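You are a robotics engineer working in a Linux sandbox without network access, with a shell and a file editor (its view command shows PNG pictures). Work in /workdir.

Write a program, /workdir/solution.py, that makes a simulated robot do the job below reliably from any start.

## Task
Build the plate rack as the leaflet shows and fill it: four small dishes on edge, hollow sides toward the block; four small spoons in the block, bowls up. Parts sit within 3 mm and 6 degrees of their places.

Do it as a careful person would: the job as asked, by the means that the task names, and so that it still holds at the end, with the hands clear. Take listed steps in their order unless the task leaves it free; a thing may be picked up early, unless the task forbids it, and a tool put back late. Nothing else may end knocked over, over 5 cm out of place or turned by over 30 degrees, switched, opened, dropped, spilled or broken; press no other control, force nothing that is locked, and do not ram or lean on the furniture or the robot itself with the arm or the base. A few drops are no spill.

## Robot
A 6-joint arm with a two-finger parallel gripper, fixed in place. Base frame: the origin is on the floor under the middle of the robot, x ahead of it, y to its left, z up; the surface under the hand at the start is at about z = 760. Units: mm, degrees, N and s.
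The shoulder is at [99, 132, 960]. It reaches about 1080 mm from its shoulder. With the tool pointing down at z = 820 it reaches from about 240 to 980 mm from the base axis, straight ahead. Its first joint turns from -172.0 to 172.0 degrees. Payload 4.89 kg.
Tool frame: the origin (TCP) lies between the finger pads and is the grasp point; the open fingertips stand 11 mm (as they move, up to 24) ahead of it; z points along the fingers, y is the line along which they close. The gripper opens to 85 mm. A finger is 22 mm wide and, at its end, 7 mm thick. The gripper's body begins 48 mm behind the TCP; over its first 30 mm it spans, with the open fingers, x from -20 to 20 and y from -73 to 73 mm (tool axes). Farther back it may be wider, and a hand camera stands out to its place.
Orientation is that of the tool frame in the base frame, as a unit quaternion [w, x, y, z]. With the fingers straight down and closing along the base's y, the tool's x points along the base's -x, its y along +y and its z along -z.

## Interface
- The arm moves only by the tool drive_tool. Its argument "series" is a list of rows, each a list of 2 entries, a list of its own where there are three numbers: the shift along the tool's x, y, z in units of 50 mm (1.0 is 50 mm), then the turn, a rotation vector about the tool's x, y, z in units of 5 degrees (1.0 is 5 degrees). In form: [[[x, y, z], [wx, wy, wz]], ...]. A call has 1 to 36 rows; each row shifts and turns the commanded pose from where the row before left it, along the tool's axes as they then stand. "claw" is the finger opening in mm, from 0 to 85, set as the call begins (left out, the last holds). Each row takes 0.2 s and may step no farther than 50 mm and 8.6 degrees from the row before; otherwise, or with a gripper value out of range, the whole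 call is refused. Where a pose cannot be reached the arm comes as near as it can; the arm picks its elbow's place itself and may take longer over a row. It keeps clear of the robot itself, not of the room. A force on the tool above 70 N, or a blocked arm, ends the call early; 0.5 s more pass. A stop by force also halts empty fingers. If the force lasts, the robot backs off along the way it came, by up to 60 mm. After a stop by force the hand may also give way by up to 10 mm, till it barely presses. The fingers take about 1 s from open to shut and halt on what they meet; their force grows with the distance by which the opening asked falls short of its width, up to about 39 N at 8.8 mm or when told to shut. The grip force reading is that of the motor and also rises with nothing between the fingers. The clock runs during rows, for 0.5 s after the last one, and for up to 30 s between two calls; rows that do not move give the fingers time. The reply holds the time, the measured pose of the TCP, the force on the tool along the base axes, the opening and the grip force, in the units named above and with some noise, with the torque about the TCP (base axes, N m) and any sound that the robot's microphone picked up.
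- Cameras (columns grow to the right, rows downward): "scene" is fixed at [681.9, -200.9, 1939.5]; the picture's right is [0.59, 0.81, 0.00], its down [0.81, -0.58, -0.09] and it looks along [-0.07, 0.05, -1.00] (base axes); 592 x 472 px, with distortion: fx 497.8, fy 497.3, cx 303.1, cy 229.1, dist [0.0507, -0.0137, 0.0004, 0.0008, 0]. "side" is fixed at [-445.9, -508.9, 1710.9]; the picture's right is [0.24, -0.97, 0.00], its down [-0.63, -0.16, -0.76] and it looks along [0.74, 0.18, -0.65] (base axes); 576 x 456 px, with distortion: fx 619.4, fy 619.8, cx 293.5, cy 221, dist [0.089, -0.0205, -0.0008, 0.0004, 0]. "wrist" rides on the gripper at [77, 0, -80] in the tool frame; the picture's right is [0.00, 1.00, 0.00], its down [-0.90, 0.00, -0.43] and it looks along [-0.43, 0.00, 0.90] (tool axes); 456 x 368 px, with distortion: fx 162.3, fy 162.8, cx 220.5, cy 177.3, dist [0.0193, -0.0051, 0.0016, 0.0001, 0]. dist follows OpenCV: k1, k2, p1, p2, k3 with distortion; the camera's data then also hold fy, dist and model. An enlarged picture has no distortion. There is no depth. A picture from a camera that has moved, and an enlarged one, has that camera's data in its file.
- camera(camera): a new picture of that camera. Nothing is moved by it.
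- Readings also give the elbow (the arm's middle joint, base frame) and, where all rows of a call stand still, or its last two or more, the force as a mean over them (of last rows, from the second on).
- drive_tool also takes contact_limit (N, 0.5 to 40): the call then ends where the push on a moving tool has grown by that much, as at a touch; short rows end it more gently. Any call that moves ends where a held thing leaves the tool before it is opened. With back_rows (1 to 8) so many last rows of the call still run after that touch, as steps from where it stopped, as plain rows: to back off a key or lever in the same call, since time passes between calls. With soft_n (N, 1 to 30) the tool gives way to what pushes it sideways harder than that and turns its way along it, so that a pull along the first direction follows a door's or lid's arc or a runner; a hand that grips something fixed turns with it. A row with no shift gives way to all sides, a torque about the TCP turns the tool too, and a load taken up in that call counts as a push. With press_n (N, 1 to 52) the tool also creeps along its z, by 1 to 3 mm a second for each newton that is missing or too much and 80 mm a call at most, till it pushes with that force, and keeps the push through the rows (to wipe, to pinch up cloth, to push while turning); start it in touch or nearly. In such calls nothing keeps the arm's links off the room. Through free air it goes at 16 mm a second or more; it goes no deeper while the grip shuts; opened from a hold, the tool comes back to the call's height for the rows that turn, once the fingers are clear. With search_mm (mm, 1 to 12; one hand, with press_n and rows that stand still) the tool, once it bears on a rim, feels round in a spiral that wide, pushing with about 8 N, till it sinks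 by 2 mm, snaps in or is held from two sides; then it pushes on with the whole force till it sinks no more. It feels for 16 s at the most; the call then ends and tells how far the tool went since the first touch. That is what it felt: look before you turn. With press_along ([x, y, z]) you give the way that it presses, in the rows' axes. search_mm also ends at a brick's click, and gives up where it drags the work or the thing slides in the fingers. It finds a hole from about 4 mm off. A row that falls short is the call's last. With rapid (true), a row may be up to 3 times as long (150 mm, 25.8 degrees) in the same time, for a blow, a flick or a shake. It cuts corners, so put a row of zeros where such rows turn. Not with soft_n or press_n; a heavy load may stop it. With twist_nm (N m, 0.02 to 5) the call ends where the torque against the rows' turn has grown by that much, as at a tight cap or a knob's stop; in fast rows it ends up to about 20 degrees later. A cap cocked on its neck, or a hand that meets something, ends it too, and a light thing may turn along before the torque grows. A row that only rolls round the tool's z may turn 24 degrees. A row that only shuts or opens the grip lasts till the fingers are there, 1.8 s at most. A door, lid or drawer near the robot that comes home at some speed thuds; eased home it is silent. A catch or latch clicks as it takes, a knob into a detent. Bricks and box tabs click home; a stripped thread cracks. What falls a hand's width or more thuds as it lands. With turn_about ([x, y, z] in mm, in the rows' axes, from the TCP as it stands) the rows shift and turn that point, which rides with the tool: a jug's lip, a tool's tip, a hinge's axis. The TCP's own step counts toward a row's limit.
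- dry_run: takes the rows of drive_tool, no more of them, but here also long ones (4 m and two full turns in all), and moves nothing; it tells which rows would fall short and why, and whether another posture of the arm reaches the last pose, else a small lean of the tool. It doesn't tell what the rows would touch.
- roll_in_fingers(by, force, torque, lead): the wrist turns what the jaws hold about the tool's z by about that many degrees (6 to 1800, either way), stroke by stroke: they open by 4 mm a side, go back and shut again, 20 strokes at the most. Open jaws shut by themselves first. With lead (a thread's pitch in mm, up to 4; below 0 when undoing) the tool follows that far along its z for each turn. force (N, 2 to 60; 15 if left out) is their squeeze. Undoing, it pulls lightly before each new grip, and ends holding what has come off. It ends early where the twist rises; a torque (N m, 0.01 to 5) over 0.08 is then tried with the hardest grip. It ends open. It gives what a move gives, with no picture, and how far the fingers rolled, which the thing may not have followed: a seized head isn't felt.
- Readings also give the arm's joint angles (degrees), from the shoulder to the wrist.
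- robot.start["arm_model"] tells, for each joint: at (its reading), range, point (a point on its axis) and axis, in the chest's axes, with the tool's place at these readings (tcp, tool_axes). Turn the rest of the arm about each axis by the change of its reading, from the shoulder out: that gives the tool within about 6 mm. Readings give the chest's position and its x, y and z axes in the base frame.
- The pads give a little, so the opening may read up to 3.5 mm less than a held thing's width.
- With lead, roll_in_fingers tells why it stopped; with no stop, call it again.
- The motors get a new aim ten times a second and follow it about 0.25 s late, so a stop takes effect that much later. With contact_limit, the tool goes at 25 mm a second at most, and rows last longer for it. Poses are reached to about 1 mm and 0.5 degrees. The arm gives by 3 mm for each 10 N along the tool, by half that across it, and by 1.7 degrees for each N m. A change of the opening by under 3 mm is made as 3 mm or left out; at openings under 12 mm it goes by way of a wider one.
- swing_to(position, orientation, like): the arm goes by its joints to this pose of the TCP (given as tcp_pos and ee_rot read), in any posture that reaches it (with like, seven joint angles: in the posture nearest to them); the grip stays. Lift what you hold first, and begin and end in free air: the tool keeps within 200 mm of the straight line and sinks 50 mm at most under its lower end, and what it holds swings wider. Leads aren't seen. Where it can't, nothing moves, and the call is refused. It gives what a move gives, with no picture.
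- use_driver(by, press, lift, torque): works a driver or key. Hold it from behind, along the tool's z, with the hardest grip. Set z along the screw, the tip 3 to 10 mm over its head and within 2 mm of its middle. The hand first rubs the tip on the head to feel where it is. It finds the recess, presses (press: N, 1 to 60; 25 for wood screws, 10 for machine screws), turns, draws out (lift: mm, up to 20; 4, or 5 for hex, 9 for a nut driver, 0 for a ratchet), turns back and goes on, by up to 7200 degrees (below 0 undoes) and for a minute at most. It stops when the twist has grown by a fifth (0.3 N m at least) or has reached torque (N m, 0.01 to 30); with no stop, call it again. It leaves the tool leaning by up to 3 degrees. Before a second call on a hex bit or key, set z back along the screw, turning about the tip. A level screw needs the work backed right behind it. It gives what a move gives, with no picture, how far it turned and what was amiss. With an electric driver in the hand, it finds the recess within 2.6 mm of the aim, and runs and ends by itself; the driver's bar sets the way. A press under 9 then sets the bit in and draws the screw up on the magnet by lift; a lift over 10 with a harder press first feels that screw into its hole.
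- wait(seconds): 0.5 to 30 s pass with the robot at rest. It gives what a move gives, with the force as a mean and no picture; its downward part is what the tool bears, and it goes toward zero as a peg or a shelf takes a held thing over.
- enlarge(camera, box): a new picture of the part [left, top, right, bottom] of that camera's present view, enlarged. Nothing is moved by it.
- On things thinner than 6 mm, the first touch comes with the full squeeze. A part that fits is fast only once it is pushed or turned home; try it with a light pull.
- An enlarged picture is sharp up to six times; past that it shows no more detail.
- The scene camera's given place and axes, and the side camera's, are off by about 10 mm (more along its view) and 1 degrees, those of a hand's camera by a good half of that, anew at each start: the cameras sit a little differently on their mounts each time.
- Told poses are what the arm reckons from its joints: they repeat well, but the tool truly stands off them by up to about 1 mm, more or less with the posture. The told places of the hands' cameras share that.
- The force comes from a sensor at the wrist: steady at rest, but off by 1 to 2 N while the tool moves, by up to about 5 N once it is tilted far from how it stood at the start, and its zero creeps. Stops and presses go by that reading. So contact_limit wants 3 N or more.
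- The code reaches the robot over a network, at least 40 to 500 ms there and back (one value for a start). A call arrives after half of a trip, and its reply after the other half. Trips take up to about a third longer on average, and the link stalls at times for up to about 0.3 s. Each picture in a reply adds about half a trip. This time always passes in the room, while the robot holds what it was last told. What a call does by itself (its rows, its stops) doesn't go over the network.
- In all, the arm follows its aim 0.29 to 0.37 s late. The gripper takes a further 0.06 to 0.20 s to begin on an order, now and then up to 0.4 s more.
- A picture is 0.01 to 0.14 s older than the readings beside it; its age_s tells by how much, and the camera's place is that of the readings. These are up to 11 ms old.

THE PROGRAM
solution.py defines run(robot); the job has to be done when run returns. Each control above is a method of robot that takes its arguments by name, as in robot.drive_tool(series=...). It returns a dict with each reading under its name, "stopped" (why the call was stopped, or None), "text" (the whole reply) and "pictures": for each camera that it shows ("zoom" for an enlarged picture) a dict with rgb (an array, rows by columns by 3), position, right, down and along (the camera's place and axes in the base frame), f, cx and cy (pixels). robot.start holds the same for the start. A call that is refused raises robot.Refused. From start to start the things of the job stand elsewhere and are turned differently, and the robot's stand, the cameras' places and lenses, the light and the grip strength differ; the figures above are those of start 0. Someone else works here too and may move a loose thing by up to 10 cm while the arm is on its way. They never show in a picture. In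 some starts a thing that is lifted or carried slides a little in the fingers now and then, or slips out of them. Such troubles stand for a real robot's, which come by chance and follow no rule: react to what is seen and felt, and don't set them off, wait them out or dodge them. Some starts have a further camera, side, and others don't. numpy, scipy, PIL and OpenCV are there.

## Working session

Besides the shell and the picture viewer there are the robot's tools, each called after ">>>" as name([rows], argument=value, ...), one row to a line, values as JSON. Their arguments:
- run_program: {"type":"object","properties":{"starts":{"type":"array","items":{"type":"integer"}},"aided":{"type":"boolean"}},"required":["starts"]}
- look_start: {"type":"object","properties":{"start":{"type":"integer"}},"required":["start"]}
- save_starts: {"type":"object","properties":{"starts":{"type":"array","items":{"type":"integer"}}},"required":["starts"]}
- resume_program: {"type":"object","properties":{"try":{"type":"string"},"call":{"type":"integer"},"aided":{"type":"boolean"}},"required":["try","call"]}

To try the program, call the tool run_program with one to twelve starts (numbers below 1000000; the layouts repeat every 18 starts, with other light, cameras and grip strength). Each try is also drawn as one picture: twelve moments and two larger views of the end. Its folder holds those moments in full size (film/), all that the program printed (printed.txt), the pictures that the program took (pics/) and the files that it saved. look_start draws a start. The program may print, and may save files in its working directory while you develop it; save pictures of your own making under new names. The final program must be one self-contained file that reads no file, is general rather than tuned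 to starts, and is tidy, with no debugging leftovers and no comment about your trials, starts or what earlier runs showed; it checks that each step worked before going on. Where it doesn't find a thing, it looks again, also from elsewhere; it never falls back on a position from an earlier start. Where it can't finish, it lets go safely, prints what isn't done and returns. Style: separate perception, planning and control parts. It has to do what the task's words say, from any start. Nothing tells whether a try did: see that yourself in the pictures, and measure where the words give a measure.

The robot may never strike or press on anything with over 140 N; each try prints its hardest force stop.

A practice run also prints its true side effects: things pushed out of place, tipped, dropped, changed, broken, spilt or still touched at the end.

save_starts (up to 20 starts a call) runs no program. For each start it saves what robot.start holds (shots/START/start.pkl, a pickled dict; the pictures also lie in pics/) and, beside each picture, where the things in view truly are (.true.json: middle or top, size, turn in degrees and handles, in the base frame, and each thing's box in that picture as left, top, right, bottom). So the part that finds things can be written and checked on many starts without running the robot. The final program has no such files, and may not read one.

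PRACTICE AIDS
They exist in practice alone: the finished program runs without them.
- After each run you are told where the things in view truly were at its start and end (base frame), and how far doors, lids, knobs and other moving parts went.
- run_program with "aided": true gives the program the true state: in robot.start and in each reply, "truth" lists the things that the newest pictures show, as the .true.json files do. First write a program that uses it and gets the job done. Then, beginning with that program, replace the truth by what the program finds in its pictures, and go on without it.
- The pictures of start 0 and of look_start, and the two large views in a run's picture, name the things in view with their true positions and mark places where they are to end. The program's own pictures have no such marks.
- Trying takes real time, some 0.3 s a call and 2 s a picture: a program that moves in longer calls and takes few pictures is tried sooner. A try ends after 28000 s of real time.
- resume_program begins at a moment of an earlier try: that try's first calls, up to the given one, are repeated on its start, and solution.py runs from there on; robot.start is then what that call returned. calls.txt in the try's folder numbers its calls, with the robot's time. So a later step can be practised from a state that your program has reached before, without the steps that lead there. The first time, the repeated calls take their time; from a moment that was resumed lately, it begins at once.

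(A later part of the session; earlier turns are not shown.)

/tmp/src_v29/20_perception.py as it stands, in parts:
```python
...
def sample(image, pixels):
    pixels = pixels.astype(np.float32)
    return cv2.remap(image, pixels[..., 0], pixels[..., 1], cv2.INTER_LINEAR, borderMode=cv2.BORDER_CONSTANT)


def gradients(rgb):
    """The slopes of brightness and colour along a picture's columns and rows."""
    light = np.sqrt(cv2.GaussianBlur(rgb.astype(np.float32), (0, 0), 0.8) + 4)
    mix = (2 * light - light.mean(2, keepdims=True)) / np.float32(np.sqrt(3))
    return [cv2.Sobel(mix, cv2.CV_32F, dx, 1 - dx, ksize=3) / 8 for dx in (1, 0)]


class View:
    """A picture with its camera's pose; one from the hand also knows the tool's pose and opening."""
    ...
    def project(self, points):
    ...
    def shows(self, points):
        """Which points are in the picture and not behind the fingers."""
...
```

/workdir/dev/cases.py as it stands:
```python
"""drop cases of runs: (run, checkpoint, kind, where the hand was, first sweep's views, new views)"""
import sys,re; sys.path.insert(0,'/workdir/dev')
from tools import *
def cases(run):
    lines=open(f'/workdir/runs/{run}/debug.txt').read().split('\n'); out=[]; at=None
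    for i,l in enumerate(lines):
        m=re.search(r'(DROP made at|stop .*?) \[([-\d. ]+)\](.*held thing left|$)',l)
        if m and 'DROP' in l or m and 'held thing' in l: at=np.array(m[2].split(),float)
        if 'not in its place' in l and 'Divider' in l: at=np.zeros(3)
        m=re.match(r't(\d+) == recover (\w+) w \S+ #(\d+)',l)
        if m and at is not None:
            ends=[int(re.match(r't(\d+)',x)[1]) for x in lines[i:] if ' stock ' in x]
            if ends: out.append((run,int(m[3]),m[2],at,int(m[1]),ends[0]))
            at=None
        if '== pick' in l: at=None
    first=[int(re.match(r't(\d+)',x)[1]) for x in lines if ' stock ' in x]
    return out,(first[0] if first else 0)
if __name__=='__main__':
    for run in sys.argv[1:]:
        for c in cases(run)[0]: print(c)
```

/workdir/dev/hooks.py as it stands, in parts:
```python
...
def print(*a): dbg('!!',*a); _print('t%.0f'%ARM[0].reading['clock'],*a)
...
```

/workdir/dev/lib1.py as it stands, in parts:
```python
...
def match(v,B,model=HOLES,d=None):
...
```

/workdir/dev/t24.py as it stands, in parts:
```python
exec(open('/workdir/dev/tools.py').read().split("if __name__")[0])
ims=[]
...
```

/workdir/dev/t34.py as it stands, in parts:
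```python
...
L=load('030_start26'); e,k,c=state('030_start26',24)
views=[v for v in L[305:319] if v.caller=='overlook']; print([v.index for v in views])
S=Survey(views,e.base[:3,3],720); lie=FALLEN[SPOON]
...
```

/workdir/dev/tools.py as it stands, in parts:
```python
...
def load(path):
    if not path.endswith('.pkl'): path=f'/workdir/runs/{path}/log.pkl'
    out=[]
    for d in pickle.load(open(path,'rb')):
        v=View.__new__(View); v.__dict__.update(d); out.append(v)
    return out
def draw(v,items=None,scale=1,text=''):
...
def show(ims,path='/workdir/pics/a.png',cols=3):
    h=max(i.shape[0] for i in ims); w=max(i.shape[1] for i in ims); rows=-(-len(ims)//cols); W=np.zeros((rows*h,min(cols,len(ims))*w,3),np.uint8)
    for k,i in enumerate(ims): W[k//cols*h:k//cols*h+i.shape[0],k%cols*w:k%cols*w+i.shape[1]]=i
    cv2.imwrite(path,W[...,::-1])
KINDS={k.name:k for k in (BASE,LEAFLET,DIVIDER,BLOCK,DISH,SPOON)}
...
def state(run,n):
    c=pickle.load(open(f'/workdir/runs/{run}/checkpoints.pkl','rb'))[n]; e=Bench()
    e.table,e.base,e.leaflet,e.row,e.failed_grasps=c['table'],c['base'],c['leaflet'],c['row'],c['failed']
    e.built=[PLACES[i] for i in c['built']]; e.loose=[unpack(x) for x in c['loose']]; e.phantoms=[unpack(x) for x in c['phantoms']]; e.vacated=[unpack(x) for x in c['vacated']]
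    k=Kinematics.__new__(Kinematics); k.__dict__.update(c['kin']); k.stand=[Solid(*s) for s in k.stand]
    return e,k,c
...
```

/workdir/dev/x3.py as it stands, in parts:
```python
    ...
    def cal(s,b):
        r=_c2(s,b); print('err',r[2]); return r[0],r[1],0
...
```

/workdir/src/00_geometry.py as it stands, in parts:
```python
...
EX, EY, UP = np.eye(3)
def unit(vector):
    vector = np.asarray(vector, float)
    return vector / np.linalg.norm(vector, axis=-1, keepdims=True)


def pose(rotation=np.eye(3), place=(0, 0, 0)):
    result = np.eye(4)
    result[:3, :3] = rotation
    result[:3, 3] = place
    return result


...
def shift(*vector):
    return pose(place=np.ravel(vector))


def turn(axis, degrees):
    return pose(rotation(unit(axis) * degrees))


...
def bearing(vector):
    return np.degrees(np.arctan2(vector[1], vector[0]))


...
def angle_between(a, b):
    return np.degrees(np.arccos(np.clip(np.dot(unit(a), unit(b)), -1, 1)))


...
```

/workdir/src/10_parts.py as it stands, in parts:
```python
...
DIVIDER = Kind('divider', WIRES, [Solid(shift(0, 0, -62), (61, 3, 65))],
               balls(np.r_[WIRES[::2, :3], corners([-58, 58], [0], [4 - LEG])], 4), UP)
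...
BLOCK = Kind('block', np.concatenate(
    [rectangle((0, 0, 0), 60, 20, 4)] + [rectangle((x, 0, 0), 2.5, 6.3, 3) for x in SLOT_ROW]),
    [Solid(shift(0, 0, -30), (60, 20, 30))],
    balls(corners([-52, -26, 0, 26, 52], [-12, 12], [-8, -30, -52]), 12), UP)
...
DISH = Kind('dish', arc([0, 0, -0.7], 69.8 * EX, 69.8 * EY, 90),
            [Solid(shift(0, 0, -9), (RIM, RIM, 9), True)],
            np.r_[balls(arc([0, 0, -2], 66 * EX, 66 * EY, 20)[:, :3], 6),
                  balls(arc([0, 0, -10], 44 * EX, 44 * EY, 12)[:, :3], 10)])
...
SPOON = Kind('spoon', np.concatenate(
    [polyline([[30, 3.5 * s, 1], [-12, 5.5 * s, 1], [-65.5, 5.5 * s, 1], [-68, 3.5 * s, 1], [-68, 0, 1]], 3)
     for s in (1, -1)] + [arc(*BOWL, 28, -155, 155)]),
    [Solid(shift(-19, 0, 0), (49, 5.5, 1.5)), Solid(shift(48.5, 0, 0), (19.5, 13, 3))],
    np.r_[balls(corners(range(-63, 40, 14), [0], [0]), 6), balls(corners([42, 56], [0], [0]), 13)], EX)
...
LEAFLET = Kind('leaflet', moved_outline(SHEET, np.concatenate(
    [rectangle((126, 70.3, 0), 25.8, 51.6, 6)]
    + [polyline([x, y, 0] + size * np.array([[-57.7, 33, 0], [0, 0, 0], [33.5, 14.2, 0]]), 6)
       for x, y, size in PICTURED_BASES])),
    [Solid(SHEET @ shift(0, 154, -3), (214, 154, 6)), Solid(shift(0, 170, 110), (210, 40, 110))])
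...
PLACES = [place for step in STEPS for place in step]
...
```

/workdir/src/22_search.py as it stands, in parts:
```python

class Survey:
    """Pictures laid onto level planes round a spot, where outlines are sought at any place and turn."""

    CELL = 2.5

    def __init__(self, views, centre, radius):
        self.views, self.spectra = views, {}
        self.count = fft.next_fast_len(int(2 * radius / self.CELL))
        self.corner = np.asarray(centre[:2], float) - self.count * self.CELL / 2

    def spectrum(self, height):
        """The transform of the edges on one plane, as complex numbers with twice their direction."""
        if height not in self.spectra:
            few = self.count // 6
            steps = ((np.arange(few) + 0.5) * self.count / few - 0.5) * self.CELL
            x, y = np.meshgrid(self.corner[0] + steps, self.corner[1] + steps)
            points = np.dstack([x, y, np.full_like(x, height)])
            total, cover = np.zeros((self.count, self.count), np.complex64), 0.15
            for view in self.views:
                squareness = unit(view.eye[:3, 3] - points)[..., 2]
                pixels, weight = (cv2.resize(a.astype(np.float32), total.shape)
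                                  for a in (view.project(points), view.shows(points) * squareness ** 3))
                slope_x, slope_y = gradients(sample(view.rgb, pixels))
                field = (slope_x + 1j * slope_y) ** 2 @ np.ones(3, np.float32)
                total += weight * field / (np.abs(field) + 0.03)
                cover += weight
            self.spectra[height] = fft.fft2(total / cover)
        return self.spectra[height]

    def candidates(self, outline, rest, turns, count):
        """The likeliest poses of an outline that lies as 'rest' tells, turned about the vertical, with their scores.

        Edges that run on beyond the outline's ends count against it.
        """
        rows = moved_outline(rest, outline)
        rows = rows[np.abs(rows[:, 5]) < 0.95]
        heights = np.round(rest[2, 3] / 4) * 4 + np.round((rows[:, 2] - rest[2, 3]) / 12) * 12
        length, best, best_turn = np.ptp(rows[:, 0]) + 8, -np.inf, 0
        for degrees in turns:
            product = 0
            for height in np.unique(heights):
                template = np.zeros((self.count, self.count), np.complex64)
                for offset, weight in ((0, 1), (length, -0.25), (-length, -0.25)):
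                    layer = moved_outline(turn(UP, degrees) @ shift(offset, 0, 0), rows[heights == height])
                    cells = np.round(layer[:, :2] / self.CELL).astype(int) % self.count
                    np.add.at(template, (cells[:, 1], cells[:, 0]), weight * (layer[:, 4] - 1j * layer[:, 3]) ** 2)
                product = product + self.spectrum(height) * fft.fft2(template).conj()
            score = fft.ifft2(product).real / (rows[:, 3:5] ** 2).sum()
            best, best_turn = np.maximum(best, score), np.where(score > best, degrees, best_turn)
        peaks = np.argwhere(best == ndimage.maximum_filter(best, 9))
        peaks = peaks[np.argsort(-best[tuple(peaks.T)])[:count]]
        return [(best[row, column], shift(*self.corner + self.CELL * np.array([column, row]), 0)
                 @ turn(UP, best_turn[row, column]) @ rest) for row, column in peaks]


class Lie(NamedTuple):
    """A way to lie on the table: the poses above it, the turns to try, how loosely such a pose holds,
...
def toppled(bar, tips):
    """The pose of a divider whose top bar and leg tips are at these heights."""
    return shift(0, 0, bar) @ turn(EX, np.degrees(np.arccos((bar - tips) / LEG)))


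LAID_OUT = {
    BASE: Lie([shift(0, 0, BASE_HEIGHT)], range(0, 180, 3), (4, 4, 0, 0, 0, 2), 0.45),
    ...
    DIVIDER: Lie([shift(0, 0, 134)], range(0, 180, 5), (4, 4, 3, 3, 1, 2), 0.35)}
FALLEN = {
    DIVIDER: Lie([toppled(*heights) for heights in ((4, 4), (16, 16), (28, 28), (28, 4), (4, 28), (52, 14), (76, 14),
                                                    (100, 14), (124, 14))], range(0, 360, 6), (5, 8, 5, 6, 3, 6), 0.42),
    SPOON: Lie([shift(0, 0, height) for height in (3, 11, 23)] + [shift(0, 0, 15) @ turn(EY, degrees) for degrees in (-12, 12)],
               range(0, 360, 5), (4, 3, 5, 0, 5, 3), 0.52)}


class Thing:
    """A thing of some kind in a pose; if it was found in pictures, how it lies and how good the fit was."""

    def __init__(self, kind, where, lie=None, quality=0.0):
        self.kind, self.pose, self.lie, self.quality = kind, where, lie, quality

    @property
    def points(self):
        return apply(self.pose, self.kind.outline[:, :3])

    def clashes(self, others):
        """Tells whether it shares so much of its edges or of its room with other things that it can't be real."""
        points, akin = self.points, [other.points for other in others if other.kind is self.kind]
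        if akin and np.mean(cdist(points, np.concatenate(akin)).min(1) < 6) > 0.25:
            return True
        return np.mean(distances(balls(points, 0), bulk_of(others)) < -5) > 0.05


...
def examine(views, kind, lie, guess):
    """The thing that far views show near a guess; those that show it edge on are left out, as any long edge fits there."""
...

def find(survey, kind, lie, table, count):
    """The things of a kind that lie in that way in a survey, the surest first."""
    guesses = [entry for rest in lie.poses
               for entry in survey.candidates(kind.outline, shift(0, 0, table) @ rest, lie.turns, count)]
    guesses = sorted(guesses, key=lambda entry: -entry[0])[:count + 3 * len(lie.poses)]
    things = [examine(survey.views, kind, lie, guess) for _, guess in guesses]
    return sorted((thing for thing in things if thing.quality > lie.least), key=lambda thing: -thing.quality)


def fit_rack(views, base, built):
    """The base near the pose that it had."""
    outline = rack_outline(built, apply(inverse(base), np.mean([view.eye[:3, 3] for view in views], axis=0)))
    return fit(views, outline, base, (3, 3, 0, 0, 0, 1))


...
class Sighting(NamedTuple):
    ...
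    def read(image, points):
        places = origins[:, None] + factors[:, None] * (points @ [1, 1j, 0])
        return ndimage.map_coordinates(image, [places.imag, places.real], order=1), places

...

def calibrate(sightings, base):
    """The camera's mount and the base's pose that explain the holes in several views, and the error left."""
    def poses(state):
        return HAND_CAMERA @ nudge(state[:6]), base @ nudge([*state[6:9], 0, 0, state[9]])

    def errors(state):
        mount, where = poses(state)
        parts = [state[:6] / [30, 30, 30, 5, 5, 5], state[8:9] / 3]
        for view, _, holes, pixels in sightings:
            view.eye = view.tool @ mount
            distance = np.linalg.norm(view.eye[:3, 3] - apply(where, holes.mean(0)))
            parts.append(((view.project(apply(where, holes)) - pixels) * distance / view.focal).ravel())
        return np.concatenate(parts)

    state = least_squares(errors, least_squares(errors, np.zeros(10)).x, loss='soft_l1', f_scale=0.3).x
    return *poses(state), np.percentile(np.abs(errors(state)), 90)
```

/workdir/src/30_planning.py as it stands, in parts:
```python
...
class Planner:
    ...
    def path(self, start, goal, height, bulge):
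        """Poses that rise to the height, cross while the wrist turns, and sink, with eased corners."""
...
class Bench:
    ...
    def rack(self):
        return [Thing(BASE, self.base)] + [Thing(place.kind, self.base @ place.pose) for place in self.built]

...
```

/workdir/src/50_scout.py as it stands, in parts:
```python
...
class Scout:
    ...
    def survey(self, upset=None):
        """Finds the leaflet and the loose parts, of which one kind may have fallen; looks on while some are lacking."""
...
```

View /workdir/pics/a.png

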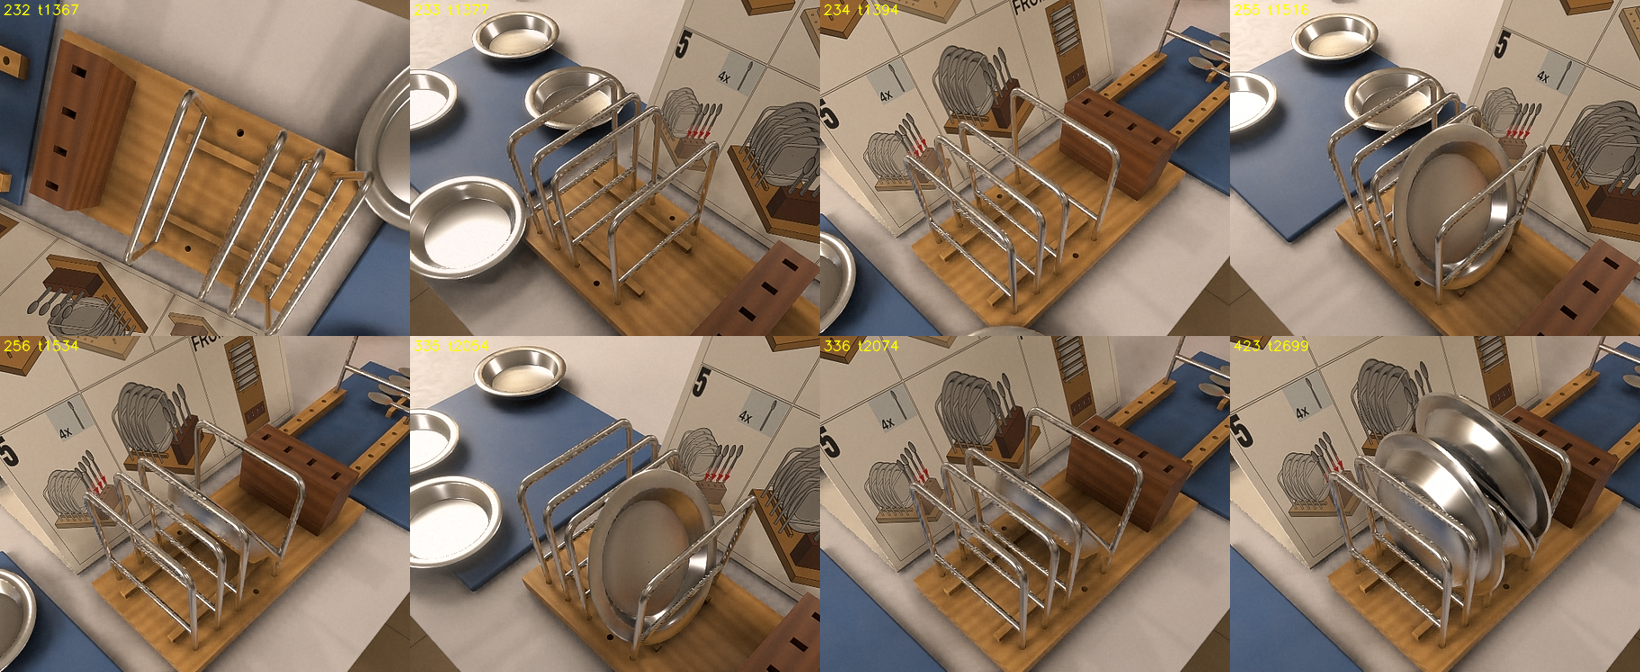

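```bash
cd /workdir; tail -42 runs/028_start22/solution.py | cut -c1-170; cut -c1-150 runs/028_start22/debug.txt | grep -v "fit \|calib" | head -48
```

```text
    setattr(Builder,_n,_wrap(getattr(Builder,_n),_n))
_run=run
def run(robot):
    try: _run(robot)
    finally: save_log()
_fl=fit_held
def fit_held(view,kind,where,pivot,play):
    r=_fl(view,kind,where,pivot,play); E=inverse(where)@r.pose; dbg('  load [%d] q%.2f'%(view.index,r.quality),apply(E,pivot)-pivot,rotation_vector(E))
    view.fits[:]=[(held_outline(kind,apply(inverse(r.pose),view.eye[:3,3])),r.pose,r.quality)]; return r
_search=Arm.search
def search(self,*a): p=self.tool[:3,3]; _search(self,*a); dbg('  search',self.tool[:3,3]-p)
Arm.search=search
_print=print
def print(*a): dbg('!!',*a); _print('t%.0f'%ARM[0].reading['clock'],*a)


def run(robot):
    b=Builder(robot); arm=b.arm; sc=b.scout; P=b.pilot
    try:
        sc.begin()
        place=STEPS[2][0]
        thing=min([t for t in b.bench.loose if t.kind is DISH],key=lambda t:apart(t.pose,b.bench.base)[0])
        for tilt,op,first,bias in ((48,16,0,0),(36,18,0,0),(48,16,7.5,0),(36,18,8.5,0),(25,19,0,0),(42,16,0,1.2),(25,19,9,0)):
            HANDLING[DISH]=HANDLING[DISH]._replace(grasps=lambda w:dish_grasps(w,tilt,op))
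            views=sc.views_of(DISH.hull(thing.pose,40),220,20)
            thing.pose=fit(views,DISH.outline,thing.pose,(20,20,4,6,6,0),(40,15,5,2)).pose
            for _,grasp,seat in plan_grasps(P.kinematics,b.bench,thing,place)[:8]:
                tool=thing.pose@grasp.tool
                if bias: tool=tool@shift(0,-bias*np.sign(tool[2,1]),-bias)
                if P.go(tool@shift(0,0,-40),grasp.opening): break
            near=tool@shift(0,0,-20); arm.move(near,8); arm.settle(near,[[0,0,24]]); ok=arm.creep(tool,3)
            arm.grip(first); w0=arm.opening; f0=arm.reading['wrist_force']; o=arm.tool
            arm.move(shift(0,0,25)@arm.aim,5); w1=arm.opening
            if first: arm.grip(0)
            arm.move(shift(0,0,15)@arm.aim,5); arm.move(shift(0,0,90)@arm.aim,15); arm.rest()
            P.load=Thing(DISH,grasp.held); v=sc.view_load()
            r=fit_held(v,DISH,v.tool@grasp.held,(65,0,0),(4,0,0.3,0.5,0.5,3)); E=inverse(v.tool@grasp.held)@r.pose
            sc.camera.look(apply(arm.tool,corners([-14,14],[-20,20],[5,45])))
            print(tilt,op,first,bias,'at',thing.pose[:3,3].round(),'dir %.0f'%bearing(tool[:3,2]),ok,'w',w0,w1,arm.opening,'F',f0,'grip',arm.reading['grip_force'],'q%.2f'
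            arm.move(shift(0,0,45)@o,15); arm.move(shift(0,0,6)@o,5); arm.grip(op); P.load=None
            arm.move(arm.aim@shift(0,0,-45),9)
    finally: save_log()
t77   find leaflet 3.7s 0.50(661,-450,760)
t77   find divider 1.8s 0.50(471,-511,893) 0.47(451,-535,892) 0.42(495,-489,893) 0.39(407,-584,893)
t77   find block 1.1s 0.53(493,-292,814)
t77   find dish 1.5s 0.57(1094,-74,780) 0.57(803,-93,787) 0.57(933,23,780) 0.53(957,-234,781)
t77   find spoon 2.0s 0.55(307,-613,777)
t106   find divider 3.0s 0.43(447,-534,891) 0.43(471,-511,890) 0.39(406,-583,895) 0.37(494,-489,891) 0.37(427,-556,890)
t106   find block 2.3s 
t106   find dish 2.8s 0.57(1094,-74,780) 0.54(803,-94,786) 0.53(957,-234,781) 0.52(924,20,785)
t106   find spoon 3.8s 
t136   find divider 3.3s 0.43(447,-534,891) 0.43(471,-511,890) 0.39(406,-583,895) 0.37(494,-489,891) 0.37(427,-556,890)
t136   find block 2.7s 
t136   find dish 3.3s 0.59(1092,-74,782) 0.54(959,-230,780) 0.54(803,-94,786) 0.53(924,20,786)
t136   find spoon 3.8s 
t204   creep True [ 0.01  0.16 -0.3 ] rot [-0.08  0.    0.3 ] F [0.7, 5.0, 2.8]
t206 grip 0 [796.6 -15.3 799.5] F [0.62, 4.91, 7.64] w 3.5  
t212   load [41] q0.41 [ 1.72  0.   -0.14] [-0.36 -0.28 -3.29]
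t212 !! 48 16 0 0 at [804. -92. 786.] dir -85 True w 3.5 2.7 2.0 F [0.7, 4.9, 7.5] grip 37.1 q0.41 depth [ 1.7  0.  -0.1] [-0.4 -0.3 -3.3] 41
t217   stop {} [796.8 -15.3 805.6] F [0.4, 4.9, 3.2] w 0.0 stopped in row 8: the held thing left the tool; the commanded pose is now the measured one 
t219 grip 16 [796.8 -15.4 805.6] F [0.45, 4.82, 2.9] w 16.0  
t237   creep True [ 0.19 -0.18 -0.23] rot [ 0.04 -0.07  0.06] F [0.5, 4.0, 2.5]
t239 grip 0 [824.5 -32.7 799. ] F [-0.05, 3.15, 4.01] w 13.7  
t245   load [45] q0.03 [ 0.28 -0.   -0.02] [-0.03 -0.03  0.01]
t245 !! 36 18 0 0 at [ 817. -106.  786.] dir -96 True w 13.7 11.3 6.6 F [-0.1, 3.0, 3.9] grip 42.9 q0.03 depth [ 0.3 -0.  -0. ] [-0. -0.  0.] 45
t254 grip 18 [825.3 -31.6 807.9] F [-0.07, 3.38, 1.36] w 17.6  
t276   creep True [ 0.05 -0.65 -0.6 ] rot [ 0.19  0.17 -0.11] F [1.3, 4.5, 2.3]
t278 grip 7.5 [810.1 -26.5 797.9] F [1.06, 4.97, 5.15] w 9.4  
t286 grip 0 [810.2 -26.7 822.8] F [0.59, 4.65, 2.81] w 6.2  
t291   load [49] q0.54 [-4.94  0.    0.29] [0.25 0.27 0.43]
t291 !! 48 16 7.5 0 at [ 818. -103.  786.] dir -84 True w 9.4 6.2 2.0 F [1.2, 4.9, 5.0] grip 14.3 q0.54 depth [-4.9  0.   0.3] [0.2 0.3 0.4] 49
t298 grip 16 [810.5 -26.6 803.9] F [1.27, 4.07, 2.98] w 16.0  
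t319   creep True [ 0.04 -0.4  -0.01] rot [-0.29 -0.27  0.17] F [0.3, 4.3, 2.3]
t322 grip 8.5 [810.6 -33.3 799.4] F [0.17, 3.15, 4.45] w 13.3  
t326 grip 0 [811.5 -31.8 826. ] F [0.37, 5.53, 6.47] w 9.4  
t331   load [53] q0.71 [-3.66  0.    0.25] [0.11 0.23 3.14]
t331 !! 36 18 8.5 0 at [ 818. -106.  786.] dir -85 True w 13.3 10.9 2.0 F [0.3, 3.2, 4.4] grip 19.5 q0.71 depth [-3.7  0.   0.2] [0.1 0.2 3.1] 53
t337 grip 18 [810.7 -33.  805.6] F [0.06, 3.77, 2.32] w 17.9  
t355   creep True [ 0.33 -0.04  0.57] rot [-0.06  0.06 -0.05] F [-0.5, 2.6, 1.6]
t358 grip 0 [826.1 -41.1 799.7] F [-0.97, 2.11, 3.58] w 15.2  
t364   load [57] q0.12 [ 5.23  0.   -0.02] [ -0.1   -0.07 -43.69]
t364 !! 25 19 0 0 at [ 818. -111.  786.] dir -97 True w 15.2 13.3 8.2 F [-1.0, 2.2, 3.5] grip 42.8 q0.12 depth [ 5.2  0.  -0. ] [ -0.1  -0.1 -43.7] 57
t372 grip 19 [826.6 -39.7 807.7] F [0.05, 2.53, 1.4] w 19.5  
t390   creep True [-0.14 -0.06  0.18] rot [ 0.14 -0.09 -0.14] F [0.4, 3.9, 2.0]
t392 grip 0 [812.6 -32.7 801. ] F [0.08, 5.42, 7.09] w 5.1  
t398   load [61] q0.55 [-3.97  0.    0.22] [0.11 0.14 0.66]
t398 !! 42 16 0 1.2 at [ 820. -110.  786.] dir -85 True w 5.1 3.9 2.0 F [0.1, 5.6, 7.3] grip 37.2 q0.55 depth [-4.   0.   0.2] [0.1 0.1 0.7] 61
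t405 grip 16 [813.1 -32.  806.8] F [0.15, 3.95, 2.74] w 16.0  
t422   creep True [-0.24 -0.07 -0.5 ] rot [-0.03 -0.07 -0.08] F [-0.7, 2.3, 1.5]
t425 grip 9 [831.2 -55.4 797.8] F [-0.87, 2.27, 3.45] w 14.8  
```

```bash
cd /workdir; cp -r src /tmp/src_v30; python3 dev/cases.py 029_start24 $(ls runs | grep -E "^030_") | cut -c1-110; python3 - <<'E'
import pickle
c=pickle.load(open('/workdir/runs/029_start19/checkpoints.pkl','rb'))[1]; print(c.keys(), c['built'], c['loose'][0][2:])
E
```

```text
('029_start24', 1, 'divider', array([ 503., -276.,  931.]), 194, 279)
('029_start24', 3, 'divider', array([ 403., -319.,  949.]), 344, 429)
('029_start24', 5, 'divider', array([ 417., -342.,  869.]), 491, 577)
('029_start24', 8, 'divider', array([ 556.3, -182.3,  952.9]), 696, 780)
('029_start24', 10, 'divider', array([ 607.9, -171.2,  927.7]), 869, 959)
('029_start24', 12, 'divider', array([ 714.8, -111.7,  828.5]), 1011, 1097)
('029_start24', 18, 'divider', array([ 337.3, -441.2,  955.3]), 1462, 1546)
('030_start25', 9, 'dish', array([843., 159., 987.]), 916, 1024)
('030_start25', 14, 'spoon', array([ 300., -492.,  936.]), 1420, 1522)
('030_start25', 19, 'spoon', array([ 237., -543.,  870.]), 1839, 1941)
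('030_start26', 7, 'dish', array([ 739.,  110., 1067.]), 619, 707)
('030_start26', 9, 'dish', array([ 737.,  -68., 1068.]), 769, 855)
('030_start26', 16, 'spoon', array([ 482., -297.,  900.]), 1408, 1515)
('030_start26', 21, 'spoon', array([ 432., -290.,  978.]), 1776, 1880)
('030_start28', 8, 'dish', array([657.,  56., 984.]), 666, 758)
('030_start28', 11, 'dish', array([ 671.,  -29., 1069.]), 890, 976)
('030_start28', 20, 'spoon', array([ 144., -566.,  841.]), 1505, 1585)
('030_start28', 22, 'spoon', array([ 279., -416.,  978.]), 1627, 1703)
('030_start29', 7, 'dish', array([753.7,  65. , 821.1]), 644, 751)
('030_start29', 9, 'dish', array([769.6,  69.3, 821.2]), 787, 896)
('030_start29', 11, 'dish', array([931.1, -72.7, 820.1]), 936, 1044)
('030_start29', 13, 'dish', array([699.9,  42.4, 822.1]), 1076, 1185)
('030_start29', 15, 'dish', array([ 669.,  -52., 1113.]), 1270, 1377)
('030_start29', 17, 'dish', array([915.7, -67.9, 820. ]), 1414, 1522)
('030_start29', 20, 'dish', array([868. , 185.6, 820.8]), 1713, 1822)
('030_start29', 22, 'dish', array([851.3, 186.1, 821.6]), 1864, 1971)
('030_start29', 24, 'dish', array([812.8, 159.4, 821.6]), 2011, 2121)
('030_start29', 29, 'spoon', array([ 272., -508.,  808.]), 2366, 2464)
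('030_start29', 31, 'spoon', array([ 274., -507.,  955.]), 2511, 2607)
('030_start31', 10, 'dish', array([ 910.3,  166.2, 1026.4]), 942, 1030)
('030_start32', 2, 'divider', array([0., 0., 0.]), 310, 425)
('030_start33', 3, 'divider', array([ 489.3, -426.8,  955.1]), 300, 393)
('030_start33', 18, 'dish', array([ 705.9, -117.1, 1066.9]), 1350, 1439)
('030_start33', 22, 'dish', array([868., -94., 866.]), 1677, 1774)
('030_start33', 24, 'dish', array([842., -82., 935.]), 1818, 1913)
('030_start33', 26, 'dish', array([ 805.5,  -40.5, 1032.4]), 2074, 2175)
('030_start33', 32, 'dish', array([ 660.3, -230.5, 1129.3]), 2650, 2743)
('030_start33', 38, 'spoon', array([ 446., -447.,  933.]), 3013, 3098)
dict_keys(['call', 'what', 'clock', 'kin', 'mount', 'table', 'base', 'leaflet', 'built', 'loose', 'fixtures', 'row', 'phantoms', 'failed', 'load', 'origin', 'plan']) {} (True, np.float64(0.7601549559440547))
```

```bash
cd /workdir; python3 - <<'E'
import re
p='/workdir/src/22_search.py'; s=open(p).read()
a=s.index('class Survey:'); b=s.index('    def candidates(')
s=s[:a]+'''class Survey:
    """Pictures laid onto level planes round a spot, where outlines are sought at any place and turn.

    If earlier pictures are given, the edges that they show too are left out.
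    """

    CELL = 2.5

    def __init__(self, views, centre, radius, earlier=()):
        self.views, self.earlier, self.spectra = views, earlier, {}
        self.count = fft.next_fast_len(int(2 * radius / self.CELL))
        self.corner = np.asarray(centre[:2], float) - self.count * self.CELL / 2

    def edges(self, views, height):
        """The edges on one plane, as complex numbers with twice their direction."""
        few = self.count // 6
        steps = ((np.arange(few) + 0.5) * self.count / few - 0.5) * self.CELL
        x, y = np.meshgrid(self.corner[0] + steps, self.corner[1] + steps)
        points = np.dstack([x, y, np.full_like(x, height)])
        total, cover = np.zeros((self.count, self.count), np.complex64), 0.15
        for view in views:
            weight = view.shows(points) * unit(view.eye[:3, 3] - points)[..., 2] ** 3
            if weight.any():
                pixels, weight = (cv2.resize(a.astype(np.float32), total.shape) for a in (view.project(points), weight))
                slope_x, slope_y = gradients(sample(view.rgb, pixels))
                field = (slope_x + 1j * slope_y) ** 2 @ np.ones(3, np.float32)
                total += weight * field / (np.abs(field) + 0.03)
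                cover += weight
        return total / cover

    def spectrum(self, height):
        if height not in self.spectra:
            edges = self.edges(self.views, height)
            overlap = (edges * self.edges(self.earlier, height).conj()).real / (np.abs(edges) ** 2 + 1e-6)
            self.spectra[height] = fft.fft2(edges * (1 - np.clip(overlap, 0, 1)))
        return self.spectra[height]

'''+s[b:]
a=s.index('FALLEN = {'); b=s.index('class Thing:')
s=s[:a]+'''FALLEN = {
    DIVIDER: Lie([toppled(*heights) for heights in ((4, 4), (16, 16), (28, 28), (28, 4), (4, 28), (52, 14), (76, 14),
                                                    (100, 14), (124, 14))], range(0, 360, 6), (5, 8, 5, 6, 3, 6), 0.42),
    BLOCK: Lie(slanted((62, 0), (72, 0), (82, 0), (92, 0), (74, 12), (88, 12)), range(0, 360, 6), (4, 4, 5, 8, 5, 3), 0.5),
    DISH: Lie(slanted((18, 0), (28, 0), (40, 0), (152, 0), (30, 10), (38, 20), (48, 35), (62, 55), (72, 75), (150, 20)),
              range(0, 360, 15), (8, 8, 6, 8, 8, 0), 0.48),
    SPOON: Lie(slanted((3, 0), (11, 0), (21, 0), (30, 0), (82, 0), *[(height, way * degrees) for way in (1, -1) for height, degrees in (
        (11, 8), (23, 8), (21, 16), (40, 32), (60, 55))]), range(0, 360, 5), (4, 3, 5, 10, 5, 3), 0.52)}


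'''+s[b:]
s=s.replace('''LAID_OUT = {''','''def slanted(*entries):
    """Poses at these heights, with their x axes sloping by these angles."""
    return [shift(0, 0, height) @ turn(EY, degrees) for height, degrees in entries]


LAID_OUT = {''',1)
a=s.index('def find('); b=s.index('def fit_rack')
s=s[:a]+'''def find(survey, kind, lie, table, count, others=()):
    """The things of a kind that lie in that way in a survey, beside the others that are known, the surest first."""
    guesses = [entry for rest in lie.poses
               for entry in survey.candidates(kind.outline, shift(0, 0, table) @ rest, lie.turns, count)]
    guesses = (guess for _, guess in sorted(guesses, key=lambda entry: -entry[0]) if not Thing(kind, guess).clashes(others))
    things = [examine(survey.views, kind, lie, guess) for guess in itertools.islice(guesses, count + 2 * len(lie.poses))]
    return sorted((thing for thing in things if thing.quality > lie.least), key=lambda thing: -thing.quality)


'''+s[b:]
open(p,'w').write(s)
s=open('/workdir/dev/tools.py').read()
s=s.replace("e.built=[PLACES[i] for i in c['built']]","c.setdefault('vacated',[]); e.built=[PLACES[i] for i in c['built']]")
open('/workdir/dev/tools.py','w').write(s)
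E
cat > dev/t35.py <<'E'
import sys; sys.path.insert(0,'/workdir/dev')
from cases import *
only=sys.argv[1]; ims=[]
for run in sys.argv[2:]:
    cs,first=cases(run); cs=[c for c in cs if c[2] in only]
    if not cs: continue
    L=load(run); cal=[v for v in L if v.caller=='calibrate']
    old=[v for v in L if v.caller=='overlook' and cal[0].clock<v.clock<=first]
    for _,n,kind,at,t0,t1 in cs:
        e,k,c=state(run,n); K=KINDS[kind]
        new=[v for v in L if v.caller=='overlook' and t0<v.clock<=t1][-14:]
        if not at.any(): at=e.base[:3,3]
        known=[examine(new,t.kind,t.lie,t.pose) for t in e.loose]; known=[t for t in known if t.quality>t.lie.least]
        others=e.rack()+[Thing(LEAFLET,e.leaflet)]+known
        t=time.process_time(); S=Survey(new,at,300,old); F=find(S,K,FALLEN[K],e.table,8,others); t=time.process_time()-t
        keep=[]
        for f in F:
            if not f.clashes(others+keep): keep.append(f)
        print(run,n,kind,at.round(),'%.0fs'%t,' | '.join('%.2f %s tilt %.0f'%(f.quality,f.pose[:3,3].round(),angle_between(f.pose[:3,2],UP)) for f in keep[:3]),flush=True)
        P=keep[0].points.mean(0) if keep else np.r_[at[:2],780]
        v=min(new,key=lambda v:np.linalg.norm((v.eye[:3,3]-P)[:2])+1e4*(1-v.shows(P[None])[0]))
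        im=draw(v,[(K.outline[::2],f.pose) for f in keep[:2]],1.5,''); q=(v.project(P[None])[0]*1.5).astype(int)
        im=cv2.copyMakeBorder(im,150,150,150,150,0)[q[1]:q[1]+300,q[0]:q[0]+300].copy(); cv2.putText(im,run[4:]+' #%d'%n,(3,14),0,.45,(255,255,0),1,cv2.LINE_AA); ims.append(im)
show(ims,path='/workdir/pics/%s.png'%only,cols=6)
E
(python3 dev/t35.py spoon 030_start25 030_start26 030_start28 030_start29 030_start33 > /tmp/o1 2>&1 &  python3 dev/t35.py divider 029_start19 029_start21 029_start24 030_start32 030_start33 > /tmp/o2 2>&1; wait); cat /tmp/o1 /tmp/o2
```

```text
030_start25 14 spoon [ 300. -492.  936.] 10s 
030_start25 19 spoon [ 237. -543.  870.] 11s 
030_start26 16 spoon [ 482. -297.  900.] 11s 
030_start26 21 spoon [ 432. -290.  978.] 10s 
030_start28 20 spoon [ 144. -566.  841.] 11s 
030_start28 22 spoon [ 279. -416.  978.] 11s 0.83 [ 326. -383.  783.] tilt 13 | 0.59 [ 191. -552.  772.] tilt 15 | 0.54 [ 142. -502.  770.] tilt 9
030_start29 29 spoon [ 272. -508.  808.] 10s 
030_start29 31 spoon [ 274. -507.  955.] 10s 0.83 [ 222. -452.  775.] tilt 10
030_start33 38 spoon [ 446. -447.  933.] 10s 
029_start19 1 divider [ 407. -370.  949.] 7s 0.58 [ 494. -295.  787.] tilt 83
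029_start19 3 divider [ 556. -218.  972.] 7s 0.72 [ 505. -180.  793.] tilt 90
029_start19 5 divider [ 622. -100.  945.] 7s 0.53 [ 489. -149.  778.] tilt 94
029_start21 2 divider [ 482. -299.  957.] 7s 0.66 [ 384. -391.  793.] tilt 85 | 0.44 [ 428. -344.  822.] tilt 60
029_start21 4 divider [ 511. -248.  860.] 7s 0.65 [ 446. -218.  789.] tilt 90
029_start21 10 divider [ 528. -284.  810.] 7s 
029_start21 16 divider [ 572. -208.  930.] 7s 0.71 [ 458. -307.  785.] tilt 93 | 0.51 [ 453. -306.  807.] tilt 76
029_start24 1 divider [ 503. -276.  931.] 7s 0.72 [ 405. -354.  785.] tilt 86 | 0.48 [ 510. -249.  822.] tilt 62
029_start24 3 divider [ 403. -319.  949.] 6s 0.65 [ 348. -377.  776.] tilt 99 | 0.43 [ 441. -327.  864.] tilt 21
029_start24 5 divider [ 417. -342.  869.] 6s 0.63 [ 352. -359.  773.] tilt 99 | 0.45 [ 442. -310.  864.] tilt 19
029_start24 8 divider [ 556. -182.  953.] 7s 0.50 [601. -51. 790.] tilt 88
029_start24 10 divider [ 608. -171.  928.] 7s 0.67 [694. -91. 792.] tilt 87
029_start24 12 divider [ 715. -112.  828.] 7s 0.67 [693. -91. 793.] tilt 86
029_start24 18 divider [ 337. -441.  955.] 6s 
030_start32 2 divider [ 576. -261.  780.] 7s 0.58 [ 580. -239.  793.] tilt 92
030_start33 3 divider [ 489. -427.  955.] 6s 
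```

```bash
cd /workdir; cat > dev/t34.py <<'E'
import sys; sys.path.insert(0,'/workdir/dev')
from cases import *
run,N=sys.argv[1],int(sys.argv[2]); cs,first=cases(run); L=load(run); cal=[v for v in L if v.caller=='calibrate']
old=[v for v in L if v.caller=='overlook' and cal[0].clock<v.clock<=first]
_,n,kind,at,t0,t1=[c for c in cs if c[1]==N][0]; e,k,c=state(run,n); K=KINDS[kind]
new=[v for v in L if v.caller=='overlook' and t0<v.clock<=t1][-14:]; print([v.index for v in old],[v.index for v in new])
S=Survey(new,at,300,old); lie=FALLEN[K]
g=[(s,p,i) for i,rest in enumerate(lie.poses) for s,p in S.candidates(K.outline,shift(0,0,e.table)@rest,lie.turns,8)]
for s,p,i in sorted(g,key=lambda x:-x[0])[:int(sys.argv[3])]:
    t=examine(new,K,lie,p); print('%.2f'%s,i,p[:3,3].round(),'%4.0f'%bearing(p[:3,0]),'-> %.2f'%t.quality,t.pose[:3,3].round(),t.pose[2,0].round(2),Thing(K,p).clashes(e.rack()+e.loose))
h=int(sys.argv[4]); col=lambda f:cv2.cvtColor(np.dstack([(np.angle(f)%(2*np.pi))*90/np.pi,np.full(f.shape,200),np.clip(np.abs(f)*280,0,255)]).astype(np.uint8),cv2.COLOR_HSV2RGB)
show([cv2.resize(col(f),None,fx=2.2,fy=2.2) for f in (S.edges(old,h),S.edges(new,h),fft.ifft2(S.spectrum(h)))])
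E
python3 dev/t34.py 030_start26 21 14 784
```

```text
[6, 7, 8, 9, 10, 11, 12, 13, 14, 15, 16, 17, 18, 19] [256, 261, 262, 263, 264, 265, 266, 267, 268, 269, 270, 271, 272, 273]
0.61 6 [ 380. -332.  783.] -140 -> 0.09 [ 377. -339.  769.] -0.01 False
0.60 1 [ 380. -332.  771.] -140 -> 0.07 [ 377. -339.  768.] 0.03 False
0.60 0 [ 374. -338.  763.] -145 -> 0.01 [ 373. -343.  766.] 0.01 False
0.60 10 [ 382. -330.  771.] -140 -> 0.12 [ 378. -338.  769.] 0.08 False
0.60 5 [ 392. -318.  771.] -140 -> 0.01 [ 393. -323.  769.] -0.0 False
0.60 0 [ 444. -400.  763.] -135 -> 0.42 [ 449. -402.  769.] 0.16 False
0.59 1 [ 402. -315.  771.]   40 -> 0.35 [ 410. -307.  765.] -0.01 False
0.59 1 [ 452. -390.  771.] -135 -> 0.14 [ 454. -397.  770.] 0.14 False
0.59 11 [ 400. -312.  783.] -140 -> 0.03 [ 394. -322.  773.] 0.12 False
0.59 5 [ 380. -330.  771.] -140 -> 0.08 [ 377. -339.  766.] -0.03 False
0.59 5 [ 454. -388.  771.] -135 -> 0.20 [ 456. -395.  764.] -0.04 False
0.59 10 [ 444. -400.  771.] -135 -> 0.44 [ 449. -402.  769.] 0.18 False
0.59 3 [ 382. -330.  790.] -140 -> 0.12 [ 378. -339.  774.] 0.1 False
0.58 2 [ 382. -330.  781.] -140 -> 0.09 [ 377. -339.  771.] 0.07 False
```

View /workdir/pics/a.png

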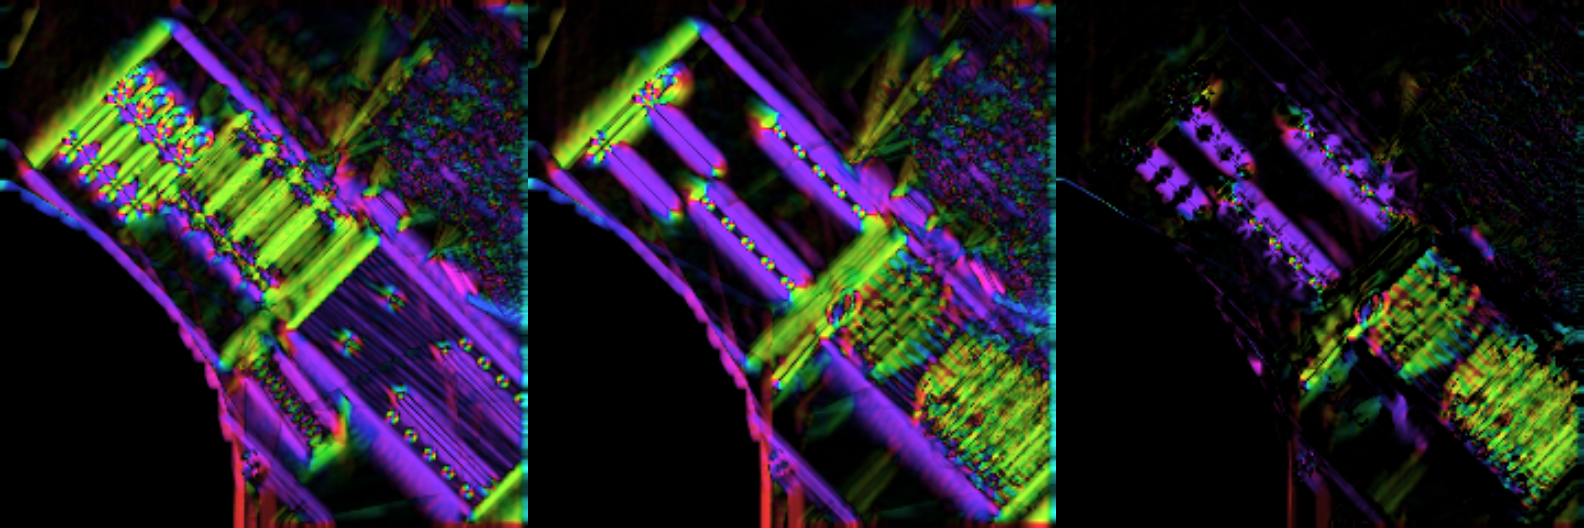

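```bash
cd /workdir; cat > dev/mkset.py <<'E'
"""caches drop cases for the detector: /tmp/set/*.pkl"""
import sys; sys.path.insert(0,'/workdir/dev')
from cases import *
os.makedirs('/tmp/set',exist_ok=True)
for run in sys.argv[1:]:
    cs,first=cases(run)
    if not cs: continue
    L=load(run); cal=[v for v in L if v.caller=='calibrate']; txt=open(f'/workdir/runs/{run}/debug.txt').read().split('\n')
    old=[v for v in L if v.caller=='overlook' and cal[0].clock<v.clock<=first]
    for _,n,kind,at,t0,t1 in cs:
        new=[v for v in L if v.caller=='overlook' and t0<v.clock<=t1][-14:]
        nxt=[l for l in txt if 'fit inspect' in l and int(re.match(r't(\d+)',l)[1])>t1][:1]
        for v in old+new: v.fits=[]
        pickle.dump((run,n,kind,at,[v.__dict__ for v in old],[v.__dict__ for v in new]),open(f'/tmp/set/{kind}_{run}_{n}.pkl','wb'))
        print(run,n,kind,at.round(),re.sub(r'.*inspect (\w+) \[.*?\] (q\S+).*(\[.*\] tilt.*)',r'\1 \2 \3',nxt[0]) if nxt else '')
E
python3 dev/mkset.py 029_start19 029_start21 029_start24 030_start25 030_start26 030_start28 030_start29 030_start31 030_start32 030_start33 | grep -v "29 .* dish.*82[0-9]"
```

```text
029_start19 1 divider [ 407. -370.  949.] divider q0.55 [ 495. -295.  787.] tilt 83
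029_start19 3 divider [ 556. -218.  972.] divider q0.79 [ 505. -180.  787.] tilt 92
029_start19 5 divider [ 622. -100.  945.] divider q0.47 [ 489. -147.  781.] tilt 93
029_start21 2 divider [ 482. -299.  957.] divider q0.66 [ 382. -392.  788.] tilt 88
029_start21 4 divider [ 511. -248.  860.] divider q0.65 [ 446. -218.  795.] tilt 87
029_start21 10 divider [ 528. -284.  810.] divider q0.61 [ 461. -222.  789.] tilt 90
029_start21 16 divider [ 572. -208.  930.] divider q0.68 [ 457. -306.  788.] tilt 88
029_start24 1 divider [ 503. -276.  931.] divider q0.74 [ 404. -355.  783.] tilt 90
029_start24 3 divider [ 403. -319.  949.] divider q0.67 [ 349. -377.  771.] tilt 103
029_start24 5 divider [ 417. -342.  869.] divider q0.66 [ 353. -360.  770.] tilt 103
029_start24 8 divider [ 556. -182.  953.] divider q0.56 [601. -52. 792.] tilt 86
029_start24 10 divider [ 608. -171.  928.] divider q0.60 [694. -92. 789.] tilt 89
029_start24 12 divider [ 715. -112.  828.] divider q0.58 [693. -92. 790.] tilt 89
029_start24 18 divider [ 337. -441.  955.] divider q0.60 [ 261. -489.  895.] tilt 22
030_start25 9 dish [843. 159. 987.] dish q0.77 [1024.  -76.  785.] tilt 0
030_start25 14 spoon [ 300. -492.  936.] spoon q0.31 [ 306. -504.  765.] tilt 1
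030_start25 19 spoon [ 237. -543.  870.] spoon q0.89 [ 234. -540.  779.] tilt 0
030_start26 7 dish [ 739.  110. 1067.] dish q0.80 [878. -52. 786.] tilt 0
030_start26 9 dish [ 737.  -68. 1068.] dish q0.76 [763. -49. 798.] tilt 16
030_start26 16 spoon [ 482. -297.  900.] spoon q0.63 [ 503. -300.  768.] tilt 6
030_start26 21 spoon [ 432. -290.  978.] spoon q0.91 [ 250. -461.  780.] tilt 0
030_start28 8 dish [657.  56. 984.] dish q0.75 [652.  48. 785.] tilt 1
030_start28 11 dish [ 671.  -29. 1069.] dish q0.67 [ 653. -130.  779.] tilt 8
030_start28 20 spoon [ 144. -566.  841.] spoon q0.87 [ 143. -560.  779.] tilt 0
030_start28 22 spoon [ 279. -416.  978.] spoon q0.83 [ 325. -383.  783.] tilt 13
030_start29 15 dish [ 669.  -52. 1113.] dish q0.75 [ 923. -144.  786.] tilt 1
030_start29 29 spoon [ 272. -508.  808.] spoon q0.88 [ 273. -510.  779.] tilt 0
030_start29 31 spoon [ 274. -507.  955.] spoon q0.81 [ 223. -451.  776.] tilt 9
030_start31 10 dish [ 910.  166. 1026.] dish q0.70 [904. 182. 784.] tilt 8
030_start32 2 divider [0. 0. 0.] divider q0.63 [ 578. -239.  796.] tilt 89
030_start33 3 divider [ 489. -427.  955.] divider q0.26 [ 405. -511.  871.] tilt 54
030_start33 18 dish [ 706. -117. 1067.] dish q0.73 [690. -44. 785.] tilt 0
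030_start33 22 dish [868. -94. 866.] dish q0.86 [ 894. -139.  786.] tilt 0
030_start33 24 dish [842. -82. 935.] dish q0.85 [857. -98. 786.] tilt 0
030_start33 26 dish [ 806.  -40. 1032.] dish q0.83 [767.  -1. 786.] tilt 1
030_start33 32 dish [ 660. -230. 1129.] spoon q0.91 [ 248. -606.  779.] tilt 0
030_start33 38 spoon [ 446. -447.  933.] spoon q0.63 [ 484. -433.  770.] tilt 6
```

```bash
cd /workdir; cat > dev/t36.py <<'E'
import sys; sys.path.insert(0,'/workdir/dev')
from tools import *
TRUTH={'spoon_030_start25_14':(305,-499),'spoon_030_start26_16':(503,-300),'spoon_030_start26_21':(458,-207),'spoon_030_start28_22':(325,-383),'spoon_030_start29_31':(223,-451),'spoon_030_start33_38':(484,-433),'spoon_030_start25_19':(234,-540),'spoon_030_start28_20':(143,-560),
'divider_029_start19_1':(495,-295),'divider_029_start19_5':(489,-147),'divider_029_start21_2':(382,-392),'divider_029_start24_3':(349,-377),'divider_029_start24_8':(601,-52),'divider_029_start24_10':(694,-92),'divider_030_start32_2':(578,-239),
'dish_030_start26_9':(763,-49),'dish_030_start28_11':(653,-130),'dish_030_start31_10':(904,182)}
def V(d): v=View.__new__(View); v.__dict__.update(d); return v
def make(mode,floor,cell,sig):
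    class S(Survey):
        CELL=cell
        def edges(self, views, height):
            few = self.count // 6
            steps = ((np.arange(few) + 0.5) * self.count / few - 0.5) * self.CELL
            x, y = np.meshgrid(self.corner[0] + steps, self.corner[1] + steps)
            points = np.dstack([x, y, np.full_like(x, height)])
            total, cover = np.zeros((self.count, self.count), np.complex64), 0.15
            for view in views:
                weight = view.shows(points) * unit(view.eye[:3, 3] - points)[..., 2] ** 3
                if weight.any():
                    pixels, weight = (cv2.resize(a.astype(np.float32), total.shape) for a in (view.project(points), weight))
                    slope_x, slope_y = gradients(sample(view.rgb, pixels))
                    field = (slope_x + 1j * slope_y) ** 2 @ np.ones(3, np.float32); m=np.abs(field)
                    if mode=='plain': total += weight * field / (m + floor)
                    else:
                        g=np.sqrt(m); r=np.maximum(g-cv2.GaussianBlur(g,(0,0),sig),0)
                        total += weight * field/(m+1e-9) * r/(r+floor)
                    cover += weight
            return total / cover
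    return S
for spec in sys.argv[2:]:
    mode,floor,cell,sig,sub=eval(spec); S=make(mode,floor,cell,sig); out=[]; t=time.process_time()
    for name,xy in TRUTH.items():
        if name.split('_')[0] not in sys.argv[1]: continue
        run,n,kind,at,old,new=pickle.load(open(f'/tmp/set/{name}.pkl','rb')); e,k,c=state(run,n); K=KINDS[kind]; lie=FALLEN[K]
        if not at.any(): at=e.base[:3,3]
        s=S([V(d) for d in new],at,300,[V(d) for d in old] if sub else [])
        g=sorted([x for rest in lie.poses for x in s.candidates(K.outline,shift(0,0,e.table)@rest,lie.turns,8)],key=lambda x:-x[0])
        others=e.rack()+[Thing(LEAFLET,e.leaflet)]+e.loose; g=[x for x in g[:150] if not Thing(K,x[1]).clashes(others)]
        hit=[np.hypot(*(p[:2,3]-xy))<12 for _,p in g]; i=hit.index(True) if any(hit) else None
        bad=[x[0] for x in g if np.hypot(*(x[1][:2,3]-xy))>30][:1] or [0]
        out.append('--' if i is None else '%d(%.2f)'%(i,g[i][0]/max(bad[0],1e-3)))
    print(spec,'%.0fs'%(time.process_time()-t),' '.join(out),flush=True)
E
(python3 dev/t36.py spoon "'plain',.03,2.5,0,0" "'plain',.3,2.5,0,0" "'ridge',.05,2.5,1.5,0" "'ridge',.05,2.5,1.5,1" > /tmp/o1 2>&1 & python3 dev/t36.py spoon "'ridge',.02,2.5,1.5,0" "'ridge',.05,1.8,2,0" "'ridge',.05,2.5,3,0" > /tmp/o2 2>&1; wait); cat /tmp/o1 /tmp/o2
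```

```text
'plain',.03,2.5,0,0 35s 12(0.91) 35(0.81) -- 0(1.09) 0(1.02) 54(0.91) 5(0.97) 4(0.96)
'plain',.3,2.5,0,0 35s 0(1.09) 77(0.76) -- 0(1.06) 0(1.13) 2(0.96) 0(1.21) 34(0.91)
'ridge',.05,2.5,1.5,0 36s 0(1.05) 23(0.90) -- 0(1.07) 0(1.08) 0(1.14) 0(1.28) 34(0.89)
'ridge',.05,2.5,1.5,1 46s 0(1.13) 35(0.78) 28(0.85) 0(1.63) 0(1.32) 14(0.93) -- 40(0.79)
'ridge',.02,2.5,1.5,0 36s 0(1.01) 21(0.90) -- 0(1.11) 0(1.10) 0(1.16) 0(1.22) 17(0.94)
'ridge',.05,1.8,2,0 67s 0(1.04) 5(0.96) -- 0(1.09) 0(1.02) 0(1.13) 0(1.41) 36(0.88)
'ridge',.05,2.5,3,0 36s 0(1.06) 8(0.95) -- 0(1.09) 0(1.09) 0(1.12) 0(1.29) 39(0.89)
```

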